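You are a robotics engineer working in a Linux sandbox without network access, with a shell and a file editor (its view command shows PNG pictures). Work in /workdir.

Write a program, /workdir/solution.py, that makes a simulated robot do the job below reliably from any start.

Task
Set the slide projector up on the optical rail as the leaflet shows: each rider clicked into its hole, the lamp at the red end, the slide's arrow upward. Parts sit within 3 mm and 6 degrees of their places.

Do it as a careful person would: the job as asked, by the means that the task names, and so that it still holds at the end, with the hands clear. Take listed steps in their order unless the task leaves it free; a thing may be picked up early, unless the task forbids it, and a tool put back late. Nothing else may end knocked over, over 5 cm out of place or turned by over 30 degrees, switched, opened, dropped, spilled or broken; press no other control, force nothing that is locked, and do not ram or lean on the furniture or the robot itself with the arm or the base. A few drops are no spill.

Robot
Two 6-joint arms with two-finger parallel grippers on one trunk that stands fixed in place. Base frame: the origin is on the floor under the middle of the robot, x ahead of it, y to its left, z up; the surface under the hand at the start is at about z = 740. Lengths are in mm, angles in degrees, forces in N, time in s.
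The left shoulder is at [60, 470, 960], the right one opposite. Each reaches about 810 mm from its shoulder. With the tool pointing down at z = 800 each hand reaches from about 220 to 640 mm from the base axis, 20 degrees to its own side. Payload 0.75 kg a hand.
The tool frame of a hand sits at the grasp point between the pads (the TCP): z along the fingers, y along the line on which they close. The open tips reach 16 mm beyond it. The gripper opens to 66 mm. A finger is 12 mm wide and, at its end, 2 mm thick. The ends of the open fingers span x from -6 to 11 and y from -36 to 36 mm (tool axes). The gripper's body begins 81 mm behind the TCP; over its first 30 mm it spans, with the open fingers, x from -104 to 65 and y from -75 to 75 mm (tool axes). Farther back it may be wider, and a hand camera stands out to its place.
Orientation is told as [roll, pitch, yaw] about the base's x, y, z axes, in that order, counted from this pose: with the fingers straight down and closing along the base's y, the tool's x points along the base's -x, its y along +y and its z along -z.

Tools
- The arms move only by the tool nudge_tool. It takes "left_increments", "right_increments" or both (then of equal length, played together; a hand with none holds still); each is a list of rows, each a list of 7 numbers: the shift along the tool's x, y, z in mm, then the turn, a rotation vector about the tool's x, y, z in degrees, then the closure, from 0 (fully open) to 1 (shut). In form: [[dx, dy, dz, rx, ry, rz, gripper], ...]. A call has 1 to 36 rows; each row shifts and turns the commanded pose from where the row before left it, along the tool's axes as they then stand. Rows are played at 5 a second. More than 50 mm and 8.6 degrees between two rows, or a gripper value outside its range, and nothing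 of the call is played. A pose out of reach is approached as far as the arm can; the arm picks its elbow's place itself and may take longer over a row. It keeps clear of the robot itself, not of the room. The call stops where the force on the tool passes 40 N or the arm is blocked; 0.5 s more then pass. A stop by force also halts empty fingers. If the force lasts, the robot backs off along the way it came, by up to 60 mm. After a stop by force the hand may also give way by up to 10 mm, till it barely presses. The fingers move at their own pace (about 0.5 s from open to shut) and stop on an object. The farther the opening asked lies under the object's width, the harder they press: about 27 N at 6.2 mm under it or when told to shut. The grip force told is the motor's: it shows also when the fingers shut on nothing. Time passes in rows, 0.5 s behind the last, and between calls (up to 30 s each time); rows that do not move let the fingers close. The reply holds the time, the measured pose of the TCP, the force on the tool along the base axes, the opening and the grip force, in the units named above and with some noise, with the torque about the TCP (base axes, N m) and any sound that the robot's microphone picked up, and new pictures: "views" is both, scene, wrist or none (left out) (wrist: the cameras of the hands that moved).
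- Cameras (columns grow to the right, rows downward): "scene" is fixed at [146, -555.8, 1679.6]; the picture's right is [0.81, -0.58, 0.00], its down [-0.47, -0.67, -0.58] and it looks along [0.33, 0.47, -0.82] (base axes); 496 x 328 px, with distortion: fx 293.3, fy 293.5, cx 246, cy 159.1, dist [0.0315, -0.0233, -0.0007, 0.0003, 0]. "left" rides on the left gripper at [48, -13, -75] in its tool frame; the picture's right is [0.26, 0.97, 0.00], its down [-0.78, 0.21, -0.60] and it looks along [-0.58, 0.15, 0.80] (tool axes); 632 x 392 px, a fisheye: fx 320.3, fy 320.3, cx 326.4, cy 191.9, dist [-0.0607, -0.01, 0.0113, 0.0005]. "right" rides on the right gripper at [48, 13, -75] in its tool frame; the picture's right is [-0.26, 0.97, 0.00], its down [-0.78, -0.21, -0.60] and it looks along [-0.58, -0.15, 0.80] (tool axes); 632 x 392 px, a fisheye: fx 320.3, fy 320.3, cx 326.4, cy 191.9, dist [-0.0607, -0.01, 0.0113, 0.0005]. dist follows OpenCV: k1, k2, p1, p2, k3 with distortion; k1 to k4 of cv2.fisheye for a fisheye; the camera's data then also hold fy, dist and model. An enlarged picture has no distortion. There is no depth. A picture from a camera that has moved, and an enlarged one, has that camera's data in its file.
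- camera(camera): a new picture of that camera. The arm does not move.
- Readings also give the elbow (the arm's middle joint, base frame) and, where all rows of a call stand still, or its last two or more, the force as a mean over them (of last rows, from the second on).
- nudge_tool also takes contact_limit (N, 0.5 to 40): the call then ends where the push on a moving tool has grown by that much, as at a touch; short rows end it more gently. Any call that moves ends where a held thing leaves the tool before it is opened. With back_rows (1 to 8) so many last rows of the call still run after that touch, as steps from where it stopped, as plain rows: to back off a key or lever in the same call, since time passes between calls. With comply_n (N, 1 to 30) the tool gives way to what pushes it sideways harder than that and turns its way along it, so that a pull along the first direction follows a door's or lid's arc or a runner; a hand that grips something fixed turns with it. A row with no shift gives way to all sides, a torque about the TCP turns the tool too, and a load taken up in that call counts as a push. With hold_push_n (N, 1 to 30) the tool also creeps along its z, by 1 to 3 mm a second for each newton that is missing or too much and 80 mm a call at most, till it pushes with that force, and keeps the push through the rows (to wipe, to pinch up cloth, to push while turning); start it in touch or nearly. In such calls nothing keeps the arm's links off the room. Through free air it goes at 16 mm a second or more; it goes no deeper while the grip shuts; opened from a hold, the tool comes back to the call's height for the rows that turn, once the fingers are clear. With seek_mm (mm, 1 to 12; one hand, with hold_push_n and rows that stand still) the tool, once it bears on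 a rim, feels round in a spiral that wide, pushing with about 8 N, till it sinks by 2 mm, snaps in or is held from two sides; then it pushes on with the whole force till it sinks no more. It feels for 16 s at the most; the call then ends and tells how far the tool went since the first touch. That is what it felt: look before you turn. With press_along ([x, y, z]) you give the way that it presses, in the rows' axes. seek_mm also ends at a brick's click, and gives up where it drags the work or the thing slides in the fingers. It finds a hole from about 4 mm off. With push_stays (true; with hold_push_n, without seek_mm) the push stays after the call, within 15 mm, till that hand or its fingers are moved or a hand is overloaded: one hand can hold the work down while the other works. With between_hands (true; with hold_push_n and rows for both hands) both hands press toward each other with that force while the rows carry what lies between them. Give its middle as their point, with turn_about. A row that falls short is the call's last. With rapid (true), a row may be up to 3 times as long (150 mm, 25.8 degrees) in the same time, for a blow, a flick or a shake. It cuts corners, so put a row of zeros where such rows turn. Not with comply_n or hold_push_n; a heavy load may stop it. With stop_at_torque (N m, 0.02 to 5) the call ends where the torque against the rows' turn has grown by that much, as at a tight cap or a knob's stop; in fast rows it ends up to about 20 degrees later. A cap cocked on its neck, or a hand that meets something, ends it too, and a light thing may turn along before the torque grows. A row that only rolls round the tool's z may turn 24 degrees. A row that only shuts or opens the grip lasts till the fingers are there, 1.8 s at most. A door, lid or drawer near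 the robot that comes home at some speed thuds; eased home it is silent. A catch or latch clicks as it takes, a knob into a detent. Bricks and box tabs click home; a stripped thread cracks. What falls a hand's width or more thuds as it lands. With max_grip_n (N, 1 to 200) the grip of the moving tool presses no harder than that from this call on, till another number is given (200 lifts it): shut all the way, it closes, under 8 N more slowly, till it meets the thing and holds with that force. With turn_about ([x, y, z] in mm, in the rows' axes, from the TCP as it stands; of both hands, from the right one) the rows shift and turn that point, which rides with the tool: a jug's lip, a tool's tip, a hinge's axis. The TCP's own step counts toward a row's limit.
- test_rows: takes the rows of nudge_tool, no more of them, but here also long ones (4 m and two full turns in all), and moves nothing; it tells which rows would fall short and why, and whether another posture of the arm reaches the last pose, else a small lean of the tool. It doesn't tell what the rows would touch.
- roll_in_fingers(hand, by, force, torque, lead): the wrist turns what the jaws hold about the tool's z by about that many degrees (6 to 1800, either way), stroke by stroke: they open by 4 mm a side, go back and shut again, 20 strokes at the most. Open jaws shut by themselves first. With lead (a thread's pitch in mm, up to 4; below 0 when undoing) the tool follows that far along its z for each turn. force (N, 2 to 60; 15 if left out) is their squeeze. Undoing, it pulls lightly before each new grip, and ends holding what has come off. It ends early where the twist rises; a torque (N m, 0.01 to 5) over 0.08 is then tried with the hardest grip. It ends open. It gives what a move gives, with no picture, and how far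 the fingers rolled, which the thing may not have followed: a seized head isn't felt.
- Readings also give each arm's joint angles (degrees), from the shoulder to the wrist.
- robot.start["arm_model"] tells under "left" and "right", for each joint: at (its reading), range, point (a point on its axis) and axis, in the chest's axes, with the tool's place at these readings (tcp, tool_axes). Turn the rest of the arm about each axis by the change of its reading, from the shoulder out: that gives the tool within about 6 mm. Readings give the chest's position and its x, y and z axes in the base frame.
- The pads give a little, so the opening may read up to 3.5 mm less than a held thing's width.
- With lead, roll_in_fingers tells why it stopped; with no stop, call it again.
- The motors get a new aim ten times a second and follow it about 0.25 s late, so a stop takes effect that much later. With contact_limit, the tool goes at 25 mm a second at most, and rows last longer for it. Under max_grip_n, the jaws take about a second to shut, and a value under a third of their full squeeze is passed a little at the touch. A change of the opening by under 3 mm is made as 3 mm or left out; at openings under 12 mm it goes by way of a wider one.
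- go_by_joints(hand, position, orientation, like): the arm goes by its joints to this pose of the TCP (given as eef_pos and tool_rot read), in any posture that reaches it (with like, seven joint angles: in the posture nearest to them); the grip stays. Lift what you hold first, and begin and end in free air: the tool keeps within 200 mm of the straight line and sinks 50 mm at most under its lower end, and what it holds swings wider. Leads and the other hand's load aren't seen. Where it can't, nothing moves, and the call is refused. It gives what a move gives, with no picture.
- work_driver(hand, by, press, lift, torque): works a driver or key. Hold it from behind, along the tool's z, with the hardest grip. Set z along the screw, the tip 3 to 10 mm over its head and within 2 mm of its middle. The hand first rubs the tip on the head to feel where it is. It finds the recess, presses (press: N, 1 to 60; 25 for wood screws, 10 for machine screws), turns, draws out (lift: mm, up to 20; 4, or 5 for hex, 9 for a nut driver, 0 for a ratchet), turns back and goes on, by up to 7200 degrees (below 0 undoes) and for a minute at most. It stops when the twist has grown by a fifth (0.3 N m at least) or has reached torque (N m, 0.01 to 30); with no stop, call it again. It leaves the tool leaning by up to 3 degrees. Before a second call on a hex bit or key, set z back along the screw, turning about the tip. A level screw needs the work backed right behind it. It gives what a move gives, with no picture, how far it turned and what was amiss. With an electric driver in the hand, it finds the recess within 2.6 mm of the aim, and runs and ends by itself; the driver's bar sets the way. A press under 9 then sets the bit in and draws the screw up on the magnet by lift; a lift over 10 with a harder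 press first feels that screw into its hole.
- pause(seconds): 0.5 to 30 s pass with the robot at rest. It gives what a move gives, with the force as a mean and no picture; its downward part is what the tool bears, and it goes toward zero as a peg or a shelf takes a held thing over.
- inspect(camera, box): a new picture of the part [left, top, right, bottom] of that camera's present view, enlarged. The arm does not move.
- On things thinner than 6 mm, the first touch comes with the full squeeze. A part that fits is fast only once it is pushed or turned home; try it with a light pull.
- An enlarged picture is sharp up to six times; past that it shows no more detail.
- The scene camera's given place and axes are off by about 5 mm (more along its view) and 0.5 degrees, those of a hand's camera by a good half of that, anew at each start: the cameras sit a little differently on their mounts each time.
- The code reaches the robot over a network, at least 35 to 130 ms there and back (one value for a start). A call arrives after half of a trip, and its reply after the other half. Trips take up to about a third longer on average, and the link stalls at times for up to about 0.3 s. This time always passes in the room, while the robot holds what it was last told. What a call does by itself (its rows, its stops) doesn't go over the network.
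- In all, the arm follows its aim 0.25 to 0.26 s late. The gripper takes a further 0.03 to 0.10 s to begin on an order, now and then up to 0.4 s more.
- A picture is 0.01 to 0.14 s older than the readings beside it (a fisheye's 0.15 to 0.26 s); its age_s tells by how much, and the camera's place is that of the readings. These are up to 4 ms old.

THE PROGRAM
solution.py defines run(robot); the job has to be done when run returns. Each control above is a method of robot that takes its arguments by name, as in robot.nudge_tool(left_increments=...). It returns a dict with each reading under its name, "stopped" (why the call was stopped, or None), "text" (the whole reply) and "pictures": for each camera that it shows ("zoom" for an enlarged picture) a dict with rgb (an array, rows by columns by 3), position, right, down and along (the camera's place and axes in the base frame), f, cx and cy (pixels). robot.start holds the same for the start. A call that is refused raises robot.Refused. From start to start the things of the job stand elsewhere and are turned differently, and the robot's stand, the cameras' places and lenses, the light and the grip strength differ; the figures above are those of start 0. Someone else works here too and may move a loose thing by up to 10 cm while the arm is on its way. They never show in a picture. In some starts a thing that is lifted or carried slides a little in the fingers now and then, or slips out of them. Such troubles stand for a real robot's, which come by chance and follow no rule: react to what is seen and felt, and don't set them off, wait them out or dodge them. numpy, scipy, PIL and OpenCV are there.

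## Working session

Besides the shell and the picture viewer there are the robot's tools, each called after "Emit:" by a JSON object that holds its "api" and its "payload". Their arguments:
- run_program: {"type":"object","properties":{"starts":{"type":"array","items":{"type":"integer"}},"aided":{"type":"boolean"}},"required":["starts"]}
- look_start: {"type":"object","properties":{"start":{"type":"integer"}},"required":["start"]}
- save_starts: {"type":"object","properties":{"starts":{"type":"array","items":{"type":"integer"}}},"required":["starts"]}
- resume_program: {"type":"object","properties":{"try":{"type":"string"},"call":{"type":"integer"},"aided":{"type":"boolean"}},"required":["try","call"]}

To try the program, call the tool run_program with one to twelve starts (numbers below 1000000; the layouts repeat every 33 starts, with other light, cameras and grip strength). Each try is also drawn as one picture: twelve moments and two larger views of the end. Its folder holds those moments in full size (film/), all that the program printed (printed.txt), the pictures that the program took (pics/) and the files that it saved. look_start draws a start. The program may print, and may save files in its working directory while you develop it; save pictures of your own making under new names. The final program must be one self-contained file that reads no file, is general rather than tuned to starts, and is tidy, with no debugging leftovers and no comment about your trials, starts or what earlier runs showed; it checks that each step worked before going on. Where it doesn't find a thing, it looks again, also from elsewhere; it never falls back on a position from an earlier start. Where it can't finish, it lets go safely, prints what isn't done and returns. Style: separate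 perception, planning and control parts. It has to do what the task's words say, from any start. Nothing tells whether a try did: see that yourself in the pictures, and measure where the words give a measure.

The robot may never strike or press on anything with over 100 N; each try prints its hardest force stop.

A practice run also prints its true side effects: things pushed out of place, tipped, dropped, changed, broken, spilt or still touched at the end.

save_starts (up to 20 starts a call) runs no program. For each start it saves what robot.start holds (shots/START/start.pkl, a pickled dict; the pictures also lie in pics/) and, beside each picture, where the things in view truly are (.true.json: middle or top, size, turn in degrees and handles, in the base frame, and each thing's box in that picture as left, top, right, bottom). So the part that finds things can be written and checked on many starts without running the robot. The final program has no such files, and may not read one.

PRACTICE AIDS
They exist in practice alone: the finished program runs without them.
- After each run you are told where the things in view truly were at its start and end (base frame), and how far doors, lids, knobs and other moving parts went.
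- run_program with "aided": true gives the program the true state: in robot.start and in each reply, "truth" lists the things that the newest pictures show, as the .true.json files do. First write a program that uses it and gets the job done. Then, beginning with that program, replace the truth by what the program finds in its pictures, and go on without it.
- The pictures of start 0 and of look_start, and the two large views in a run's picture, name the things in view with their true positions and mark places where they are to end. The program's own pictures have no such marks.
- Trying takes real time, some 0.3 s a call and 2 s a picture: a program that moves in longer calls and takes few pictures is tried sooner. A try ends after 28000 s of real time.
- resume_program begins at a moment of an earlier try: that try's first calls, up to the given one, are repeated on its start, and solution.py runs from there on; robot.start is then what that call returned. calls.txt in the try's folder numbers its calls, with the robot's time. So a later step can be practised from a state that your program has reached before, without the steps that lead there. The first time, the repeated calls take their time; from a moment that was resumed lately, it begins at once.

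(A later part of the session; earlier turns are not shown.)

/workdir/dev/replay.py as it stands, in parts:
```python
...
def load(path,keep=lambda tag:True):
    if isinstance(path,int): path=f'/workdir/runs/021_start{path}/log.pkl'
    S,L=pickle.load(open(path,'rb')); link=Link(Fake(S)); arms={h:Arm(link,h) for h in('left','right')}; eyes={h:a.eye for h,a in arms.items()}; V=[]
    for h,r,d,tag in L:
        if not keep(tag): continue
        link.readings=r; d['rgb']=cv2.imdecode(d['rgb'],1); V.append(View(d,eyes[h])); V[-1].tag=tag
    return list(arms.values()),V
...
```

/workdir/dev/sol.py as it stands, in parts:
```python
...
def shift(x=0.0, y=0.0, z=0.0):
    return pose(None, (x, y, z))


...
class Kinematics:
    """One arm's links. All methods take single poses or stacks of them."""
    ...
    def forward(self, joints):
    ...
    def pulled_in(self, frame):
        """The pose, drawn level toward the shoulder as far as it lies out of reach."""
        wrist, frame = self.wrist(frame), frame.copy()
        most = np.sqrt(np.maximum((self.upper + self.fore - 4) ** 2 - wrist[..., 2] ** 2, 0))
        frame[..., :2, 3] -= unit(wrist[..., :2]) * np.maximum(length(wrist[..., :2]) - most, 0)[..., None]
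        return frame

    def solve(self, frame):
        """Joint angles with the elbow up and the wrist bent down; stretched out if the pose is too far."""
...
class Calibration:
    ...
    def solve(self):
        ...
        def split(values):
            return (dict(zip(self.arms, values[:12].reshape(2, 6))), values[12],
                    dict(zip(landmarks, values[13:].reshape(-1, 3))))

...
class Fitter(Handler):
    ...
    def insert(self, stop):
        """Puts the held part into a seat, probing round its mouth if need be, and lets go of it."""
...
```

View /workdir/runs/037_start290/film.png

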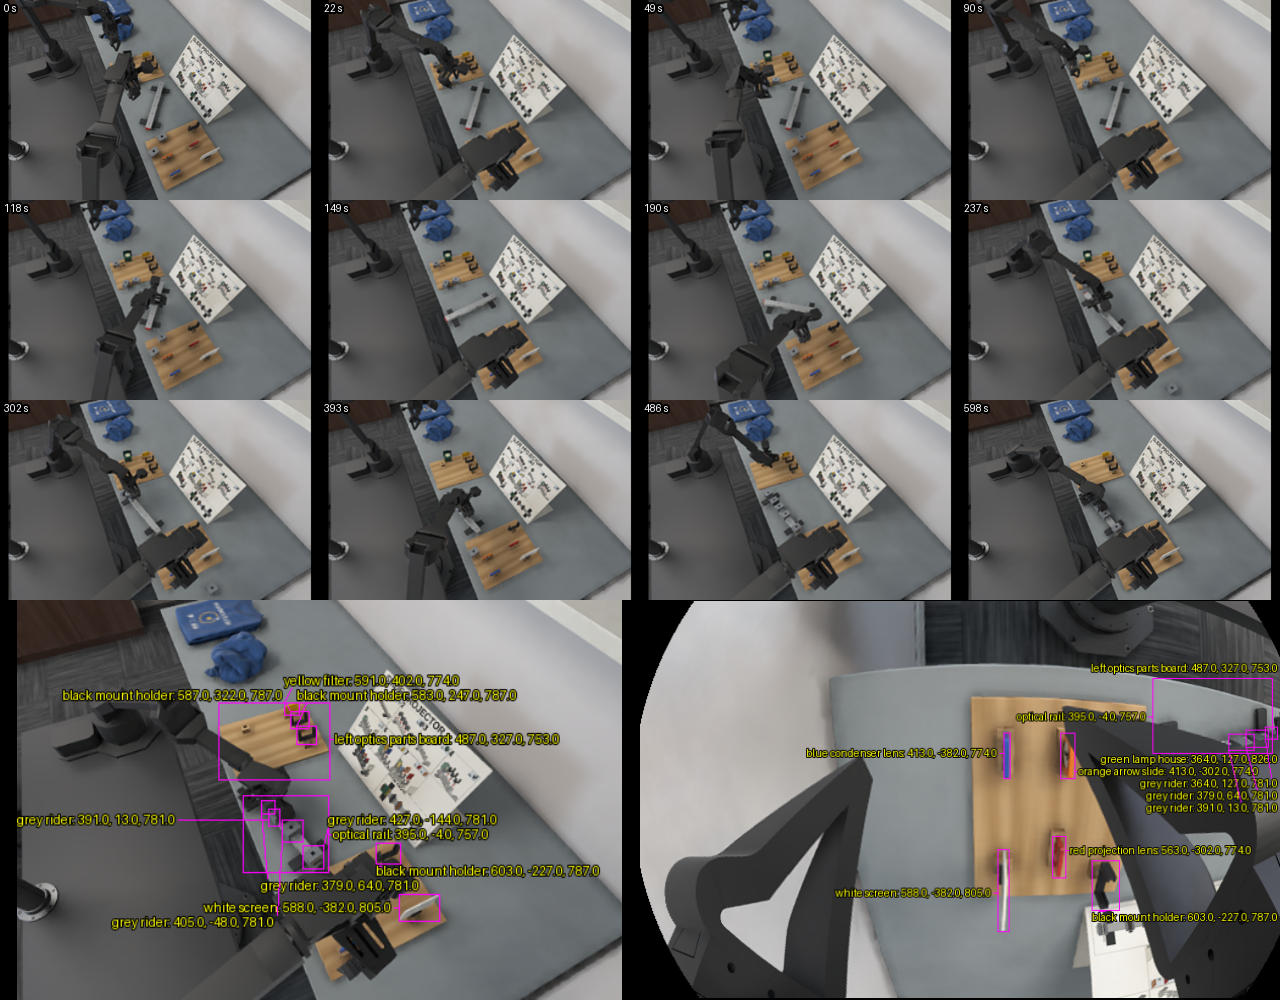

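```bash
cd /workdir && cat dev/sol.py > solution.py && cat >> solution.py <<'P'

def run(robot):
    np.set_printoptions(precision=1, suppress=True, linewidth=200)
    s = robot.start
    print(s['text'][:1500])
    print(list(s))
    for name, row in dict(back=[0,0,-10,0,0,0], x=[10,0,0,0,0,0], mx=[-10,0,0,0,0,0], y=[0,10,0,0,0,0], my=[0,-10,0,0,0,0], rz=[0,0,0,0,0,3], mrz=[0,0,0,0,0,-3], zero=[0]*6).items():
        print(name, robot.test_rows(left_increments=[row+[0]]*5)['text'][:400])
P
```

```text
(no output)
```

Emit:
{"api": "resume_program", "payload": {"try": "037_start290", "call": 377}}

```text
start 290: the program ran to its end; ended at 510 s after 8 calls; force stops 0; side effects: none; picture: runs/038_start290/film.png
truly, at the start (base frame, mm): optical rail middle [487.0, 5.0, 757.0], turned 51.0 degrees; green lamp house middle [475.0, 459.0, 776.0], turned 81.0 degrees; black mount holder middle [583.0, 247.0, 787.0], turned -93.0 degrees; black mount holder middle [587.0, 322.0, 787.0], turned -93.0 degrees; black mount holder middle [603.0, -227.0, 787.0], turned -90.0 degrees; white screen middle [588.0, -382.0, 805.0], turned -90.0 degrees; yellow filter middle [591.0, 402.0, 774.0], turned -93.0 degrees; blue condenser lens middle [413.0, -382.0, 774.0], turned -90.0 degrees; orange arrow slide middle [413.0, -302.0, 774.0], turned -90.0 degrees; red projection lens middle [563.0, -302.0, 774.0], turned -90.0 degrees; grey rider middle [377.0, 216.0, 768.0], turned -43.0 degrees; grey rider middle [446.0, 214.0, 768.0], turned -123.0 degrees; grey rider middle [373.0, 401.0, 768.0], turned -94.0 degrees; grey rider middle [363.0, -251.0, 768.0], turned 101.0 degrees; grey rider middle [432.0, -200.0, 768.0], turned 93.0 degrees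; left optics parts board middle [487.0, 327.0, 753.0], turned -93.0 degrees
truly, at the end (base frame, mm): optical rail middle [395.0, -4.0, 757.0], turned -77.0 degrees; green lamp house middle [364.0, 126.0, 826.0], turned -77.0 degrees; black mount holder middle [583.0, 247.0, 787.0], turned -93.0 degrees; black mount holder middle [587.0, 322.0, 787.0], turned -93.0 degrees; black mount holder middle [603.0, -227.0, 787.0], turned -90.0 degrees; white screen middle [588.0, -382.0, 805.0], turned -90.0 degrees; yellow filter middle [591.0, 402.0, 774.0], turned -93.0 degrees; blue condenser lens middle [413.0, -382.0, 774.0], turned -90.0 degrees; orange arrow slide middle [413.0, -302.0, 774.0], turned -90.0 degrees; red projection lens middle [563.0, -302.0, 774.0], turned -90.0 degrees; grey rider middle [365.0, 127.0, 781.0], turned -76.0 degrees; grey rider middle [379.0, 64.0, 781.0], turned -76.0 degrees; grey rider middle [391.0, 13.0, 781.0], turned -77.0 degrees; grey rider middle [427.0, -144.0, 781.0], turned 104.0 degrees; grey rider middle [405.0, -49.0, 781.0], turned 103.0 degrees; left optics parts board middle [487.0, 327.0, 753.0], turned -93.0 degrees
time_s: 509.1
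left_eef_pos: [370.0, 127.6, 868.1]
left_tool_rot: [-3.5, 40.5, -80.9]
left_ft_force: [0.9, -1.3, -0.1]
left_mean force: [1.42, -1.59, 0.2]
left_moment: [-0.05, -0.02, -0.04]
left_grip_width: 66.1
left_grasp_force: 0.0
left_joint angles: [53.8, 57.4, 0.0, 42.6, -15.8, 117.7, -28.4]
left_elbow: [228.0, 240.1, 1071.9]
right_eef_pos: [337.7, -407.5, 1085.8]
right_tool_rot: [-2.1, 13.6, 8.3]
right_ft_force: [-4.3, -0.1, -1.7]
right_mean force: [-3.08, -0.75, -2.11]
right_moment: [0.01, -0.11, -0.03]
right_grip_width: 66.1
right_grasp_force: 0.0
right_joint angles: [13.3, -5.1, 0.0, 92.1, -0.9, 106.8, 4.6]
right_elbow: [92.0, -462.2, 1263.9]
left joints allow a turn about the tool's z of: [140.0, -200.0]
chest position: [-0.1, -0.0, 959.9]
chest axes: [[1.0, 0.0, 0.0], [0.0, 1.0, 0.0], [0.0, 0.0, 1.0]]
['stopped', 'text', 'time_s', 'left_eef_pos', 'left_tool_rot', 'left_ft_force', 'left_mean force', 'left_moment', 'left_grip_width', 'left_grasp_force', 'left_joint angles', 'left_elbow', 'right_eef_pos', 'right_tool_rot', 'right_ft_force', 'right_mean force', 'right_moment', 'right_grip_width', 'right_grasp_force', 'right_joint angles', 'right_elbow', "left joints allow a turn about the tool's z of", 'chest position', 'chest axes', 'pictures', 'arm_model']
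back left hand would fall short: row 3, 4, 5 (row 3: joint 5 at its end (1 is at the shoulder); short by 7.0 mm and 0.0 degrees; no clear posture reaches the last pose from here; it does with the tool turned by [-18.0, -20.0, -13.0] degrees about the base axes)
x every row is in reach
mx left hand would fall short: row 4, 5 (row 4: joint 2, 5 at its end (1 is at the shoulder); short by 8.0 mm and 0.0 degrees; no clear posture reaches the last pose from here; it does with the tool turned by [-18.0, -20.0, -13.0] degrees about the base axes)
y left hand would fall short: row 5 (row 5: joint 5 at its end (1 is at the shoulder); short by 5.0 mm and 0.0 degrees; no clear posture reaches the last pose from here; it does with the tool turned by [-9.0, -10.0, -6.0] degrees about the base axes)
my every row is in reach
rz every row is in reach
mrz every row is in reach
zero every row is in reach
```

```bash
cd /workdir; cp dev/sol.py solution.py; python3 - <<'P'
import pickle,glob,re,numpy as np,sys
sys.path.insert(0,'dev')
s,log=pickle.load(open('runs/036_start270/log.pkl','rb'))
print(s['arm_model']['left']['range'], s['arm_model']['right']['range'])
import sol
K=sol.Kinematics(s['arm_model']['left'],np.array(s['chest position'])); print(K.upper,K.fore,K.hand,K.crank)
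O=[]
for f in glob.glob('runs/03[0456]*/scene.pkl'):
    O+=[o for o,_ in pickle.load(open(f,'rb'))[3]]
np.set_printoptions(precision=1,suppress=True); O=np.array(O); print(O.std(0),O.min(0),O.max(0))
Q=[]
for f in glob.glob('runs/03[0456]*/dbg.txt'):
    for l in open(f):
        if ' plan ' in l or 'press ' in l or 'railplan' in l:
            for m in re.findall(r'q \[([-\d ]+)\]',l): Q.append((list(map(int,m.split())),f[5:17],l[20:].split()[:3]))
q=np.array([x[0] for x in Q]); print(len(q)); print(np.percentile(q,[0,.1,1,5,50,95,99,99.9,100],axis=0))
print([x for x in Q if x[0][4]>104])
T=[]
for f in glob.glob('runs/036*/log.pkl'):
    T+=[e[3] for e in pickle.load(open(f,'rb'))[1] if e[0]=='travel']
print(np.percentile(np.array(T),[0,.1,1,5,50,95,99,99.9,100],axis=0))
P
```

```text
[[-175.0, 175.0], [-104.0, 70.0], [0.0, 0.0], [2.0, 178.0], [-175.0, 175.0], [-105.0, 126.0], [-175.0, 175.0]] [[-175.0, 175.0], [-104.0, 70.0], [0.0, 0.0], [2.0, 178.0], [-175.0, 175.0], [-105.0, 126.0], [-175.0, 175.0]]
305.85143452336456 300.0056166140894 199.72796499238638 11.223284648359641
[0.7 0.2 0.3 1.9 1.4 2.5] [-1.5 -0.3 -0.7 -4.5 -3.3 -5.5] [1.9 0.6 0.6 5.5 3.5 4.5]
3719
[[ -49.     6.    11.  -180.    15.  -167. ]
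 [ -38.1    8.    11.  -180.    23.  -163.4]
 [ -20.    10.    11.   -93.    28.  -151.8]
 [  -4.    16.    44.   -26.    33.  -129. ]
 [  43.    39.    80.     5.    57.   -32. ]
 [  59.    60.   125.    40.2   78.   135. ]
 [  66.    91.   134.    65.8  103.8  147. ]
 [  71.   111.   145.    92.8  153.   157. ]
 [  71.   111.   149.   130.   153.   161. ]]
[([60, 58, 42, -19, 113, -32], '035_start261', ['lan', 'lamp', '[457.5']), ([60, 57, 43, -19, 112, -32], '035_start261', ['lan', 'lamp', '[455.3']), ([55, 58, 41, -22, 112, -37], '034_start257', ['lan', 'lamp', '[485.9']), ([55, 58, 42, -22, 111, -37], '034_start257', ['lan', 'lamp', '[485.2']), ([48, 58, 37, -15, 110, -30], '030_start241', ['lan', 'lamp', '[538.7']), ([49, 58, 37, -15, 110, -31], '030_start241', ['lan', 'lamp', '[539.5']), ([58, 55, 51, -23, 113, -32], '036_start269', ['lan', 'lamp', '[501.8']), ([59, 55, 51, -23, 113, -31], '036_start269', ['lan', 'lamp', '[504.3']), ([66, 107, 11, -180, 118, -157], '034_start261', ['lan', 'rider', '[']), ([66, 107, 11, -180, 118, -157], '034_start261', ['lan', 'rider', '[']), ([66, 107, 11, -180, 118, -157], '034_start261', ['lan', 'rider', '[']), ([66, 107, 11, -180, 118, -157], '034_start261', ['lan', 'rider', '[']), ([66, 107, 11, -180, 118, -157], '034_start261', ['lan', 'rider', '[']), ([66, 107, 11, -180, 118, -157], '034_start261', ['lan', 'rider', '[']), ([66, 107, 11, -180, 118, -157], '034_start261', ['lan', 'rider', '[']), ([66, 107, 11, -180, 118, -156], '034_start261', ['lan', 'rider', '[']), ([66, 107, 11, -180, 118, -156], '034_start261', ['lan', 'rider', '[']), ([66, 107, 11, -180, 118, -156], '034_start261', ['lan', 'rider', '[']), ([66, 107, 11, -180, 118, -156], '034_start261', ['lan', 'rider', '[']), ([66, 107, 11, -180, 118, -156], '034_start261',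 ['lan', 'rider', '[']), ([66, 107, 11, -180, 118, -156], '034_start261', ['lan', 'rider', '[']), ([66, 107, 11, -180, 118, -156], '034_start261', ['lan', 'rider', '[']), ([66, 107, 11, -180, 118, -156], '034_start261', ['lan', 'rider', '[']), ([66, 107, 11, -180, 118, -156], '034_start261', ['lan', 'rider', '[']), ([6, 91, 11, 64, 153, 61], '034_start254', ['lan', 'lamp', '[779.3']), ([44, 111, 11, -180, 123, -129], '034_start254', ['lan', 'lamp', '[779.3']), ([6, 91, 11, 64, 153, 61], '034_start254', ['lan', 'lamp', '[779.3']), ([44, 111, 11, -180, 123, -129], '034_start254', ['lan', 'lamp', '[779.3']), ([6, 91, 11, 64, 153, 61], '034_start254', ['lan', 'lamp', '[779.3']), ([44, 111, 11, -180, 123, -129], '034_start254', ['lan', 'lamp', '[779.3']), ([6, 91, 11, 64, 153, 61], '034_start254', ['lan', 'lamp', '[779.3']), ([44, 111, 11, -180, 123, -129], '034_start254', ['lan', 'lamp', '[779.3']), ([6, 91, 11, 64, 153, 61], '034_start254', ['lan', 'lamp', '[779.3']), ([44, 111, 11, -180, 123, -129], '034_start254', ['lan', 'lamp', '[779.3']), ([48, 58, 39, -15, 110, -31], '036_start274', ['lan', 'lamp', '[538.8']), ([48, 57, 41, -15, 108, -30], '036_start274', ['lan', 'lamp', '[538.2'])]
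[[ -30.   -27.9   12.9  -68.1   27.7 -165.1]
 [ -27.   -27.7   23.   -65.    30.1 -152.4]
 [ -12.9  -20.3   35.7  -31.7   33.9 -142. ]
 [  -1.1   -6.3   46.5  -20.4   40.2 -105.3]
 [  39.6   24.5   91.1    0.    66.     0. ]
 [  61.1   51.   124.    26.4  108.9  109.4]
 [  68.7   58.6  135.7   55.   115.   146.8]
 [  75.6   62.   142.    81.2  116.3  151.7]
 [  77.    64.3  142.3   85.6  123.3  153.2]]
```

```bash
cd /workdir && grep -E " plan |TROUBLE|PUT lamp" runs/034_start254/dbg.txt | grep -v held | sed -n '10,60p' | cut -c1-200; python3 - <<'P'
import pickle,numpy as np,sys
sys.path.insert(0,'dev')
from sol import *
np.set_printoptions(precision=1,suppress=True)
s,log=pickle.load(open('runs/036_start270/log.pkl','rb'))
K=Kinematics(s['arm_model']['left'],np.array(s['chest position']))
F=K.forward([53.8,56.0,42.2,-15.8,117.7,-28.4])
for b in (0,10,20,23,30,55): print(b,K.solve(K.pulled_in(F@shift(z=-b))))
P
```

```text
[ 219  317s r 367] plan rider [ 529.1 -513.1  759. ]  0.1 right pinch 1 slant 8 q [-4 35 96 -5 43 30] -> rider at station 4  right pinch 1 slant 8 q [50 45 72 -7 59 57]
[ 258  371s r 424] plan rider [ 566.8 -225.8  767.8]  0.1 right pinch 1 slant 15 q [ 31  53  59 -17  66  89] -> rider at station 5  right pinch 1 slant 15 q [ 45  30 101 -18  40  62]
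[ 292  412s r 472] plan lamp [779.3 314.1 765.7]  inf left pinch 0 slant -90 q [  6  91  11  64 153  61] -> lamp at station 1  left pinch 0 slant -0 q [  44  111   11 -180  123 -129]
[ 292  412s r 472] plan lamp [779.3 314.1 765.7]  inf left pinch 0 slant -90 q [  6  91  11  64 153  61] -> lamp at station 1  left pinch 0 slant -0 q [  44  111   11 -180  123 -129]
[ 292  412s r 473] plan lamp [779.3 314.1 765.7]  inf left pinch 0 slant -90 q [  6  91  11  64 153  61] -> lamp at station 1  left pinch 0 slant -0 q [  44  111   11 -180  123 -129]
[ 292  412s r 476] plan lamp [779.3 314.1 765.7]  7.2 left pinch 2 slant 53 q [ 23  66  49 -61  37  83] -> lamp at station 1 HALT left pinch 2 slant -38 q [31 29 95 47 48 87]
[ 292  412s r 478] plan holder [650.1 267.9 785.5]  6.2 left pinch 2 slant -37 q [ 7 60 46 38 75 83] -> [552.9 549.  745.7]  left pinch 2 slant 52 q [ -35   41  113   92   46 -146]
[ 320  458s r 692] plan lamp [779.3 314.1 765.7]  inf left pinch 0 slant -90 q [  6  91  11  64 153  61] -> lamp at station 1  left pinch 0 slant -0 q [  44  111   11 -180  123 -129]
[ 320  458s r 692] plan lamp [779.3 314.1 765.7]  inf left pinch 0 slant -90 q [  6  91  11  64 153  61] -> lamp at station 1  left pinch 0 slant -0 q [  44  111   11 -180  123 -129]
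[ 320  458s r 695] plan lamp [779.3 314.1 765.7]  8.8 left pinch 2 slant 53 q [ 23  66  49 -61  37  83] -> lamp at station 1 HALT left pinch 2 slant -38 q [31 29 95 47 48 87]
[ 320  458s r 696] plan holder [654.8 342.8 785.6]  5.4 left pinch 3 slant -45 q [-2 62 45 45 83 73] -> [508.  398.  754.7]  left pinch 3 slant 45 q [ 34  53  76 -36  82 139]
[ 342  494s r 787] plan lamp [779.3 314.1 765.7]  8.8 left pinch 2 slant 53 q [ 23  66  49 -61  37  83] -> lamp at station 1 HALT left pinch 2 slant -38 q [31 29 95 47 48 87]
[ 387  546s r 849] PUT lamp [434.  106.2 824.6] tilt 1 lamp at station 1 [ 0.3 -0.1 -0.1 -0.1 -0.9 -1.6] gap -0.1
[ 387  546s r 850] plan lamp [433.9 106.6 824.7]  0.2 left pinch 0 slant 8 q [ 47  44  62  -6  79 134] -> lamp at station 1  left pinch 0 slant 8 q [ 42  37  76   7  63 -55]
[ 418  584s r 897] PUT lamp [435.6 105.2 824.6] tilt 0 lamp at station 1 [ 0.2  0.5 -0.1  0.1 -0.2  0.1] gap -0.1
[ 418  584s r 900] plan holder [523.  569.3 748.9]  10.3 left pinch 3 slant 45 q [ -29   34  122   96   37 -147] -> holder at station 4 HALT left pinch 3 slant -45 q [ 67  51  60 -49  56 -92]
[ 418  584s r 901] plan holder [509.3 358.8 757.1]  10.2 left pinch 2 slant 46 q [ 31  61  58 -38  89 132] -> holder at station 4 HALT left pinch 2 slant -45 q [ 67  51  60 -49  56 -92]
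[ 456  634s r 965] plan holder [523.  569.3 748.9]  10.3 left pinch 2 slant 45 q [ -33   38  111   84   39 -136] -> holder at station 2 HALT left pinch 2 slant -45 q [ 64  40  82 -56  47 -84]
[ 488  681s r1169] plan holder [431.   42.  816.7]  2.2 left pinch 2 slant 8 q [53 52 47 -6 76 50] -> holder at station 2  left pinch 2 slant 8 q [ 49  42  65   6  67 -47]
[ 523  726s r1220] plan holder [422.6 -72.7 816.7]  2.0 right pinch 2 slant 15 q [ 54  42  67 -14  64  63] -> holder at station 3  right pinch 2 slant 15 q [ 51  42  66  10  60 -40]
[ 523  726s r1220] plan holder [ 656.  -234.1  784. ]  2.6 right pinch 2 slant 23 q [ 16  61  37  22  75 -78] -> holder at station 3  right pinch 2 slant 22 q [ 49  39  74  18  50 -47]
[ 559  770s r1273] plan holder [ 656.  -234.1  784. ]  1.9 right pinch 0 slant 23 q [ 25  56  52 -13  51  32] -> holder at station 4  right pinch 0 slant 23 q [ 55  38  82 -25  52  73]
[ 628  844s r1369] plan screen [ 638.1 -390.1  803.1]  0.1 right pinch 0 slant 8 q [ 8 50 54 -2 69 10] -> screen at station 5  right pinch 0 slant 7 q [42 25 93 -6 57 50]
[ 665  886s r1426] plan yellow filter [661.1 423.  772.2]  7.8 left pinch 12 slant 15 q [ 5 51 60 -1 54  1] -> blue lens at station 2 HALT left pinch 12 slant 15 q [ 53  41  65 -12  65  53]
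[ 704  945s r1495] plan yellow filter [430.2  42.4 845.7]  2.3 left pinch 0 slant 15 q [ 46  41  64  12  65 -53] -> yellow filter at station 1  left pinch 0 slant 15 q [ 42  35  74  13  62 -58]
[ 759 1013s r1589] plan blue lens [ 462.7 -387.1  771.6]  0.7 right pinch 1 slant 22 q [   1   27  108   31   48 -110] -> blue lens at station 2  right pinch 1 slant 22 q [ 50  51  48  14  64 -40]
[ 800 1070s r1665] plan slide [ 464.5 -306.4  771. ]  0.3 right pinch 1 slant 15 q [ 16  28 104  21  44 -88] -> slide at station 3  right pinch 1 slant 15 q [ 48  44  58  10  66 -40]
[ 830 1110s r1723] plan red lens [ 616.5 -308.2  771.3]  0.3 right pinch 1 slant 15 q [ 11  54  55  16  68 -83] -> red lens at station 4  right pinch 1 slant 15 q [ 44  34  77  12  58 -47]
0 [ 53.8  56.   42.2 -15.8 117.7 -28.4]
10 [ 54.   57.9  36.9 -16.2 121.  -29.2]
20 [ 54.3  60.6  30.2 -16.8 124.9 -30.3]
23 [ 54.3  61.7  27.6 -17.  126.4 -30.8]
30 [ 54.5  62.8  24.4 -17.4 128.5 -31.4]
55 [ 55.   60.9  24.4 -17.5 130.4 -31.4]
```

```bash
cd /workdir && cat src/05_kin.py && cat src/60_arm.py
```

```text
class Kinematics:
    """One arm's links. All methods take single poses or stacks of them."""

    LIMITS = np.array([[-170, -100, 15, -165, 14, -168], [170, 68, 174, 165, 120, 168]], float)
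    COMFORT = np.array([[-170, -100, 55, -90, 32, -150], [170, 68, 135, 90, 120, 150]], float)
    TOLERANCE = np.array([1, 1, 22, 60, 14, 15], float)

    def __init__(self, model, chest):
        points = np.array(model["point"]) + chest
        self.shoulder = points[1]
        self.sense = np.sign(model["axis"][0][2])
        self.upper = length(points[3] - points[1])
        self.fore = length(points[5] - points[3])
        self.hand = length(np.add(model["tcp"], chest) - points[5])
        outward = turn(EZ * self.sense * model["at"][0])[:, 0]
        upper = points[3] - points[1]
        self.crank = heading((upper[2], upper @ outward)) - model["at"][1]

    @staticmethod
    def _turns(axes, *angles):
        angles = np.stack(angles, -1)
        matrices = Rotation.from_euler(axes, angles.reshape(-1, len(axes)), degrees=True).as_matrix()
        return matrices.reshape(*angles.shape[:-1], 3, 3)

    def forward(self, joints):
        q = np.moveaxis(np.asarray(joints, float), -1, 0)
        upper = self._turns("ZY", self.sense * q[0], q[1] + self.crank)
        fore = self._turns("ZY", self.sense * q[0], q[1] + q[2])
        frame = np.tile(np.eye(4), (*q.shape[1:], 1, 1))
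        frame[..., :3, :3] = fore @ self._turns("ZYZ", self.sense * q[3], q[4], self.sense * q[5])
        frame[..., :3, 3] = (self.shoulder + self.upper * upper[..., 2] + self.fore * fore[..., 2]
                             + self.hand * frame[..., :3, 2])
        return frame

    def jacobian(self, joints, point=(0, 0, 0)):
        """How a point of the tool shifts and turns (base axes) for a degree of each joint."""
        here, *probes = self.forward(joints + 0.01 * np.vstack([np.zeros(6), np.eye(6)]))
        return 100 * np.array([[*(apply(probe, point) - apply(here, point)), *turn_of(probe @ inverse(here))]
                               for probe in probes]).T

    def wrist(self, frame):
        """The wrist's place, counted from the shoulder."""
        return frame[..., :3, 3] - self.hand * frame[..., :3, 2] - self.shoulder

    def pulled_in(self, frame):
        """The pose, drawn level toward the shoulder as far as it lies out of reach."""
        wrist, frame = self.wrist(frame), frame.copy()
        most = np.sqrt(np.maximum((self.upper + self.fore - 4) ** 2 - wrist[..., 2] ** 2, 0))
        frame[..., :2, 3] -= unit(wrist[..., :2]) * np.maximum(length(wrist[..., :2]) - most, 0)[..., None]
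        return frame

    def solve(self, frame):
        """Joint angles with the elbow up and the wrist bent down; stretched out if the pose is too far."""
        wrist = self.wrist(frame)
        a, b, c = self.upper, self.fore, length(wrist)
        swivel = np.degrees(np.arctan2(wrist[..., 1], wrist[..., 0]))
        rise, bend = np.degrees(np.arccos(np.clip(
            [(a * a + c * c - b * b) / (2 * a * c), (c * c - a * a - b * b) / (2 * a * b)], -1, 1)))
        lean = angle_between(wrist, EZ) - rise
        rest = np.swapaxes(self._turns("ZY", swivel, lean + bend), -1, -2) @ frame[..., :3, :3]
        twist, nod, roll = np.degrees([np.arctan2(rest[..., 1, 2], rest[..., 0, 2]),
                                       np.arccos(np.clip(rest[..., 2, 2], -1, 1)),
                                       np.arctan2(rest[..., 2, 1], -rest[..., 2, 0])])
        return np.stack([self.sense * swivel, lean - self.crank, bend + self.crank,
                         self.sense * twist, nod, self.sense * roll], -1)

    def strain(self, frame):
        """0 for a comfortable pose, growing near the arm's limits, infinite beyond them."""
        q = self.solve(frame)
        cost = np.square((q - np.clip(q, *self.COMFORT)) / self.TOLERANCE).sum(-1)
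        return np.where(((q >= self.LIMITS[0]) & (q <= self.LIMITS[1])).all(-1), cost, np.inf)
# =============================================================================
# Control: moving the arms
# =============================================================================

class Trouble(Exception):
    """A step did not work out."""


class Link:
    """The line to the robot. Keeps the latest readings."""

    def __init__(self, robot):
        self.robot = robot
        self.readings = robot.start

    def call(self, tool, **arguments):
        try:
            reply = getattr(self.robot, tool)(**arguments)
        except self.robot.Refused as refusal:
            raise Trouble(f"{tool} was refused: {refusal}") from refusal
        if "left_eef_pos" in reply:
            self.readings = reply
        return reply


class Arm:
    """One arm. Poses are true ones: the readings, corrected by the joints' calibrated offsets."""

    STIFFNESS = np.array([1.5, 4.5, 4.5, 0.85, 2.0, 0.3])

    def __init__(self, link, name):
        self.link, self.name = link, name
        start = link.robot.start
        self.links = Kinematics(start["arm_model"][name], np.array(start["chest position"]))
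        self.side = np.sign(self.links.shoulder[1])
        self.offsets = np.zeros(6)
        self.aim = self.joints
        self.closure = 0.0
        self.heard_click = False
        self.sag = np.zeros(6)
        self.eye = Eye(self)

    def reading(self, key):
        return self.link.readings[f"{self.name}_{key}"]

    @property
    def read_pose(self):
        rotation = Rotation.from_euler("xyz", self.reading("tool_rot"), degrees=True).as_matrix()
        return pose(rotation @ DOWN, self.reading("eef_pos"))

    @property
    def joints(self):
        return self.links.solve(self.read_pose)

    @property
    def pose(self):
        return self.links.forward(self.joints + self.offsets)

    @property
    def opening(self):
        return self.reading("grip_width")

    @property
    def push(self):
        return self.reading("ft_force")[2]

    @property
    def touches(self):
        return self.push > 5.5

    def joints_for(self, frame):
        return self.links.solve(frame) - self.offsets

    def stretch(self, joints):
        return length(self.links.wrist(self.links.forward(joints))[:2])

    def usual_sag(self, joints):
        """By how much the aim has to differ from these joint angles to bear the arm's own weight."""
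        return np.array([0, 0.6 - self.stretch(joints) / 278, -0.4, 0, 0, 0])

    def slack(self, joints):
        """By how much the aim has to lead each of the three big joints to overcome its friction."""
        return np.array([0.1, max(self.stretch(joints) / 600, 0.55), 0.46])

    def rows_through(self, aims, pace):
        """Rows that take the aim through these joint angles, by at most pace mm a row."""
        rows = []
        for aim in aims:
            for count in itertools.count(max(1, int(np.ceil(abs(aim - self.aim).max() / 12)))):
                frames = self.links.forward(np.linspace(self.aim, aim, count + 1))
                steps = np.array([step_between(a, b) for a, b in zip(frames, frames[1:])])
                if length(steps[:, :3]).max() <= pace and length(steps[:, 3:]).max() <= min(8.4, 1 + pace / 4):
                    break
            rows += [[*step, self.closure] for step in steps.tolist()]
            self.aim = np.array(aim)
        return rows

    def play(self, rows, rest=0):
        rows = rows + [[0.0] * 6 + [self.closure]] * rest
        for first in range(0, len(rows), 36):
            reply = self.link.call("nudge_tool", **{f"{self.name}_increments": rows[first:first + 36]})
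            self.heard_click |= "snap" in reply["text"] or "click" in reply["text"]
            if reply["stopped"] or "out of reach" in reply["text"]:
                self.anchor()
                raise Trouble(f"the {self.name} arm fell short of its aim: {reply['stopped'] or 'out of reach'}")

    def set_fingers(self, opening):
        closure = float(np.clip(1 - opening / FULL_OPENING, 0, 1))
        if closure != self.closure:
            self.closure = closure
            self.play([], rest=2)

    def anchor(self):
        """Orders the very pose that the arm is read at, so that its aim is known."""
        self.aim, self.sag = self.joints, np.zeros(6)
        self.link.call("go_by_joints", hand=self.name, position=self.reading("eef_pos"),
                       orientation=self.reading("tool_rot"), like=self.reading("joint angles"))

    def travel(self, frames, pace=45.0, rest=0):
        """Moves through these poses, straight in joint space, each big joint led by its slack."""
        stations, aims = [self.joints] + [self.joints_for(frame) for frame in frames], []
        for start, end in zip(stations, stations[1:]):
            lead = np.r_[np.clip((end - start)[:3] / 0.3, -1, 1) * self.slack(end), 0, 0, 0]
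            aims += [joints + self.usual_sag(joints) + lead for joints in ([end] if aims else [start, end])]
        self.sag = self.usual_sag(stations[-1])
        self.play(self.rows_through(aims, pace), rest)
        self.note_lag(stations[-2])

    def inch(self, point, target, weights=(1, 1, 0.3), rest=0):
        """One short shift that takes a point of the tool to the target.

        The three big joints stick till their aim leads them by their slack, while the wrist follows at once.
        """
        joints = self.joints
        lead, slack = (self.aim - joints - self.sag)[:3], self.slack(joints)
        to_aims = np.linalg.pinv(self.links.jacobian(self.aim))[:, :3]
        to_point = self.links.jacobian(joints + self.offsets, point)[:3] * np.array(weights)[:, None]
        wanted = (target - apply(self.pose, point)) * weights

        def attempt(ways):
            response = (to_point * [*abs(ways), 1, 1, 1]) @ to_aims
            missing = wanted + to_point[:, :3] @ (abs(ways) * (ways * slack - lead))
            move = np.linalg.solve(response.T @ response + 1e-3 * np.eye(3), response.T @ missing)
            change = to_aims @ move
            swallowed = np.clip(lead + change[:3], -slack, slack) - lead
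            change[:3] -= swallowed
            doubt = 0.15 * to_point[:, :3] * swallowed * (abs(change[:3]) > 1e-6)
            return np.sum((to_point @ change - wanted) ** 2) + np.sum(doubt ** 2) + 1e-3 * move @ move, move

        attempts = [attempt(np.array(ways)) for ways in itertools.product((-1, 0, 1), repeat=3)]
        before = self.links.forward(self.aim)
        after = self.links.pulled_in(shift(*min(attempts, key=lambda entry: entry[0])[1]) @ before)
        step = (inverse(before) @ after)[:3, 3]
        count = int(length(step) // 14) + 1
        self.aim = self.links.solve(after)
        self.play([[*(step / count).tolist(), 0.0, 0.0, 0.0, self.closure]] * count, rest)
        self.note_lag(joints)

    def note_lag(self, joints_before):
        """Updates the sag: a big joint that has just followed its aim stands at the end of its slack."""
        joints = self.joints
        lead, slack = (self.aim - joints - self.sag)[:3], self.slack(joints)
        followed = np.sign(lead) * (joints - joints_before)[:3] > [0.06, 0.1, 0.15]
        self.sag[:3] += 0.5 * (lead - np.where(followed, np.sign(lead) * slack, np.clip(lead, -slack, slack)))

    def lean(self, force, point, way=-EZ):
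        """Pushes with a point of the tool, by aiming the soft joints past where they stand."""
        joints = self.joints
        give = force * way @ np.degrees(self.links.jacobian(joints + self.offsets, point)[:3]) / 1000 / self.STIFFNESS
        self.sag = self.usual_sag(joints)
        self.play(self.rows_through([joints + self.sag + share * give for share in (0.8, 1)], 8))
```

```bash
cd /workdir && cat src/90_job.py
```

```text
# =============================================================================
# The job
# =============================================================================

class Builder:
    """Works through the leaflet, and gets out of trouble where a step fails."""

    TRIES, PRESSES, ROUNDS, PATIENCE = 9, 4, 4, 45
    MISHAPS = (Trouble, ValueError, LookupError, cv2.error)

    def __init__(self, robot):
        link = Link(robot)
        self.arms = [Arm(link, "left"), Arm(link, "right")]
        self.scene = Scene()
        self.mover = Mover(self.arms, self.scene)
        self.scout, self.fitter = Scout(self.mover), Fitter(self.mover)
        self.troubles, self.patience = 0, self.PATIENCE

    def persist(self, step, *arguments):
        """Repeats a step till it says that nothing is left to do, and tells whether it did."""
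        for _ in range(min(self.TRIES, self.patience)):
            try:
                self.recover()
                finished = step(*arguments)
                self.troubles = 0
                if finished:
                    return True
            except self.MISHAPS as trouble:
                print(f"Trying again: {trouble}.")
                self.troubles += 1
                self.patience -= 1
        return False

    def recover(self):
        """Gets the hands clear after trouble, and looks for what is lost."""
        scene = self.scene
        if scene.ground is None:
            return
        if self.troubles:
            self.clear_hands(keep_load=self.troubles < 3)
        if scene.rail.lost:
            self.scout.audit()
        for part in scene.parts:
            if part.lost and not part.sought:
                self.put_away()
                self.scout.search_for(part)

    def clear_hands(self, keep_load):
        """Takes empty hands away from what they may touch, and notes a load that has fallen."""
        mover, fitter, hold = self.mover, self.fitter, self.mover.hold
        if hold:
            hold.arm.play([], rest=4)
            fitter.load_corners()
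            if not fitter.has_load():
                mover.hold = None
                self.scene.lose(hold.part)
            elif not keep_load:
                hold.part.failed_holds.append(hold)
                self.put_away()
        for arm in mover.away if mover.hold is None else ():
            if Obstacles(self.scene).cost(arm.pose[None], arm.opening)[0] > 0:
                fitter.release(arm, arm.opening - 8)

    def put_away(self):
        """Lays down what is held, as it is held, on the nearest free spot."""
        hold, scene = self.mover.hold, self.scene
        if hold is None:
            return
        self.fitter.load_corners()
        part, shape = hold.part, hold.part.kind.shape
        spot = min((apply(stop.frame, shape.middle) for stop in table_stops(scene, part, [hold.arm] * 2)),
                   key=lambda spot: length(spot - part.middle), default=part.middle)
        floor, shoulder = scene.floors(spot)[0], hold.arm.links.shoulder
        attitude = turn(EZ * (heading(spot - shoulder) - heading(part.middle - shoulder))) @ part.frame[:3, :3]
        self.mover.move(hold.arm, lay(shape, attitude, spot, floor + 30) @ hold.grasp)
        self.fitter.lower(floor)
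        scene.lose(part)

    def carry(self, parts, goals_of):
        """Takes the handiest of these parts one leg toward its goals. Tells whether there was a way."""
        scene, fitter = self.scene, self.fitter
        if self.mover.hold and self.mover.hold.part not in parts:
            self.put_away()
            return True
        if self.mover.hold is None:
            leg = min((plan_carry(scene, part, self.arms, goals_of(part)) for part in parts), key=lambda leg: leg.cost)
            if leg.cost > HARDEST:
                return False
            fitter.pick(leg.hold)
        hold = self.mover.hold
        leg = plan_carry(scene, hold.part, self.arms, goals_of(hold.part), hold)
        if leg.cost > HARDEST:
            hold.part.failed_holds.append(hold)
            self.put_away()
            raise Trouble(f"the {hold.part.kind.name} could not be brought to its place as it was held")
        if leg.stop.seat:
            fitter.insert(leg.stop)
        else:
            fitter.set_down(leg.stop.frame)
        return True

    def move_aside(self, parts, area):
        """Takes one of these parts out of an area, if it can be with the same side up."""
        def goals_of(part):
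            stops = table_stops(self.scene, part, self.arms, area)
            return [stop for stop in stops if stop.frame[2, :3] @ part.frame[2, :3] > 0.6] or stops

        return self.carry(parts, goals_of)

    def make_room(self, part, goals):
        blocker = find_blocker(self.scene, part, self.arms, goals)
        return blocker is not None and self.move_aside([blocker], length(GROUND.places - part.middle[:2]) < 220)

    def survey(self):
        for arm in self.arms:
            arm.anchor()
        self.scout.survey()
        return True

    def bring_rail(self):
        move = RailPlanner(self.scene, self.arms).next_move()
        if move is None:
            return True
        hold, frames, blockers = move
        if not blockers and self.mover.hold is None:
            self.fitter.haul(hold, frames)
            return False
        swept = np.any([length(GROUND.places - frame[:2, 3]) < 170 for frame in frames], axis=0)
        return not self.move_aside(blockers, swept)

    def fill(self, seat):
        scene = self.scene
        if scene.is_done(seat) or not scene.is_ready(seat):
            return True
        if scene.is_filled(seat):
            if scene.occupant(seat).presses >= self.PRESSES:
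                return True
            self.put_away()
            self.fitter.press(plan_press(scene, scene.occupant(seat), self.arms))
            return False

        def goals_of(part):
            return [stop for stop in seat_stops(scene, part)
                    if stop.seat is seat and seat.accepts(part.kind, stop.twist)]

        parts = sorted((part for part in scene.parts if part.kind is seat.kind and not part.lost
                        and not (part.seat and scene.is_filled(part.seat))),
                       key=lambda part: part.middle @ scene.rail.frame[:3, 0])
        arms = [nearest_arm(self.arms, part.middle) for part in parts]
        handiest = [part for part, arm in zip(parts, arms) if arm is arms[0] or self.mover.hold]
        return not parts or not (self.carry(handiest, goals_of) or self.carry(parts, goals_of)
                                 or self.make_room(parts[0], goals_of(parts[0])))

    def check(self):
        self.put_away()
        self.scout.audit()
        for part in self.scene.parts:
            part.sought, part.presses = False, min(part.presses, self.PRESSES - 1)
        return True

    def withdraw(self):
        """Lays down what is held and parks both arms."""
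        for _ in range(3):
            try:
                if self.scene.ground:
                    self.clear_hands(keep_load=False)
                for arm in self.mover.away:
                    self.mover.park(arm)
                return
            except self.MISHAPS as trouble:
                print(f"Trying again: {trouble}.")

    def undone(self):
        return [seat.name for seat in self.scene.seats if not self.scene.is_done(seat)]

    def build(self):
        """Tells whether a last look bore out what is known of the scene."""
        if not self.persist(self.survey):
            return False
        self.persist(self.bring_rail)
        for _ in range(self.ROUNDS):
            for seat in self.scene.seats:
                self.persist(self.fill, seat)
            if self.persist(self.check) and not self.undone():
                return True
        return False


def run(robot):
    builder, done = Builder(robot), False
    try:
        done = builder.build()
    finally:
        builder.withdraw()
        print("The projector is set up." if done else "Not done: " + ", ".join(builder.undone() or ["the last check"]))
```

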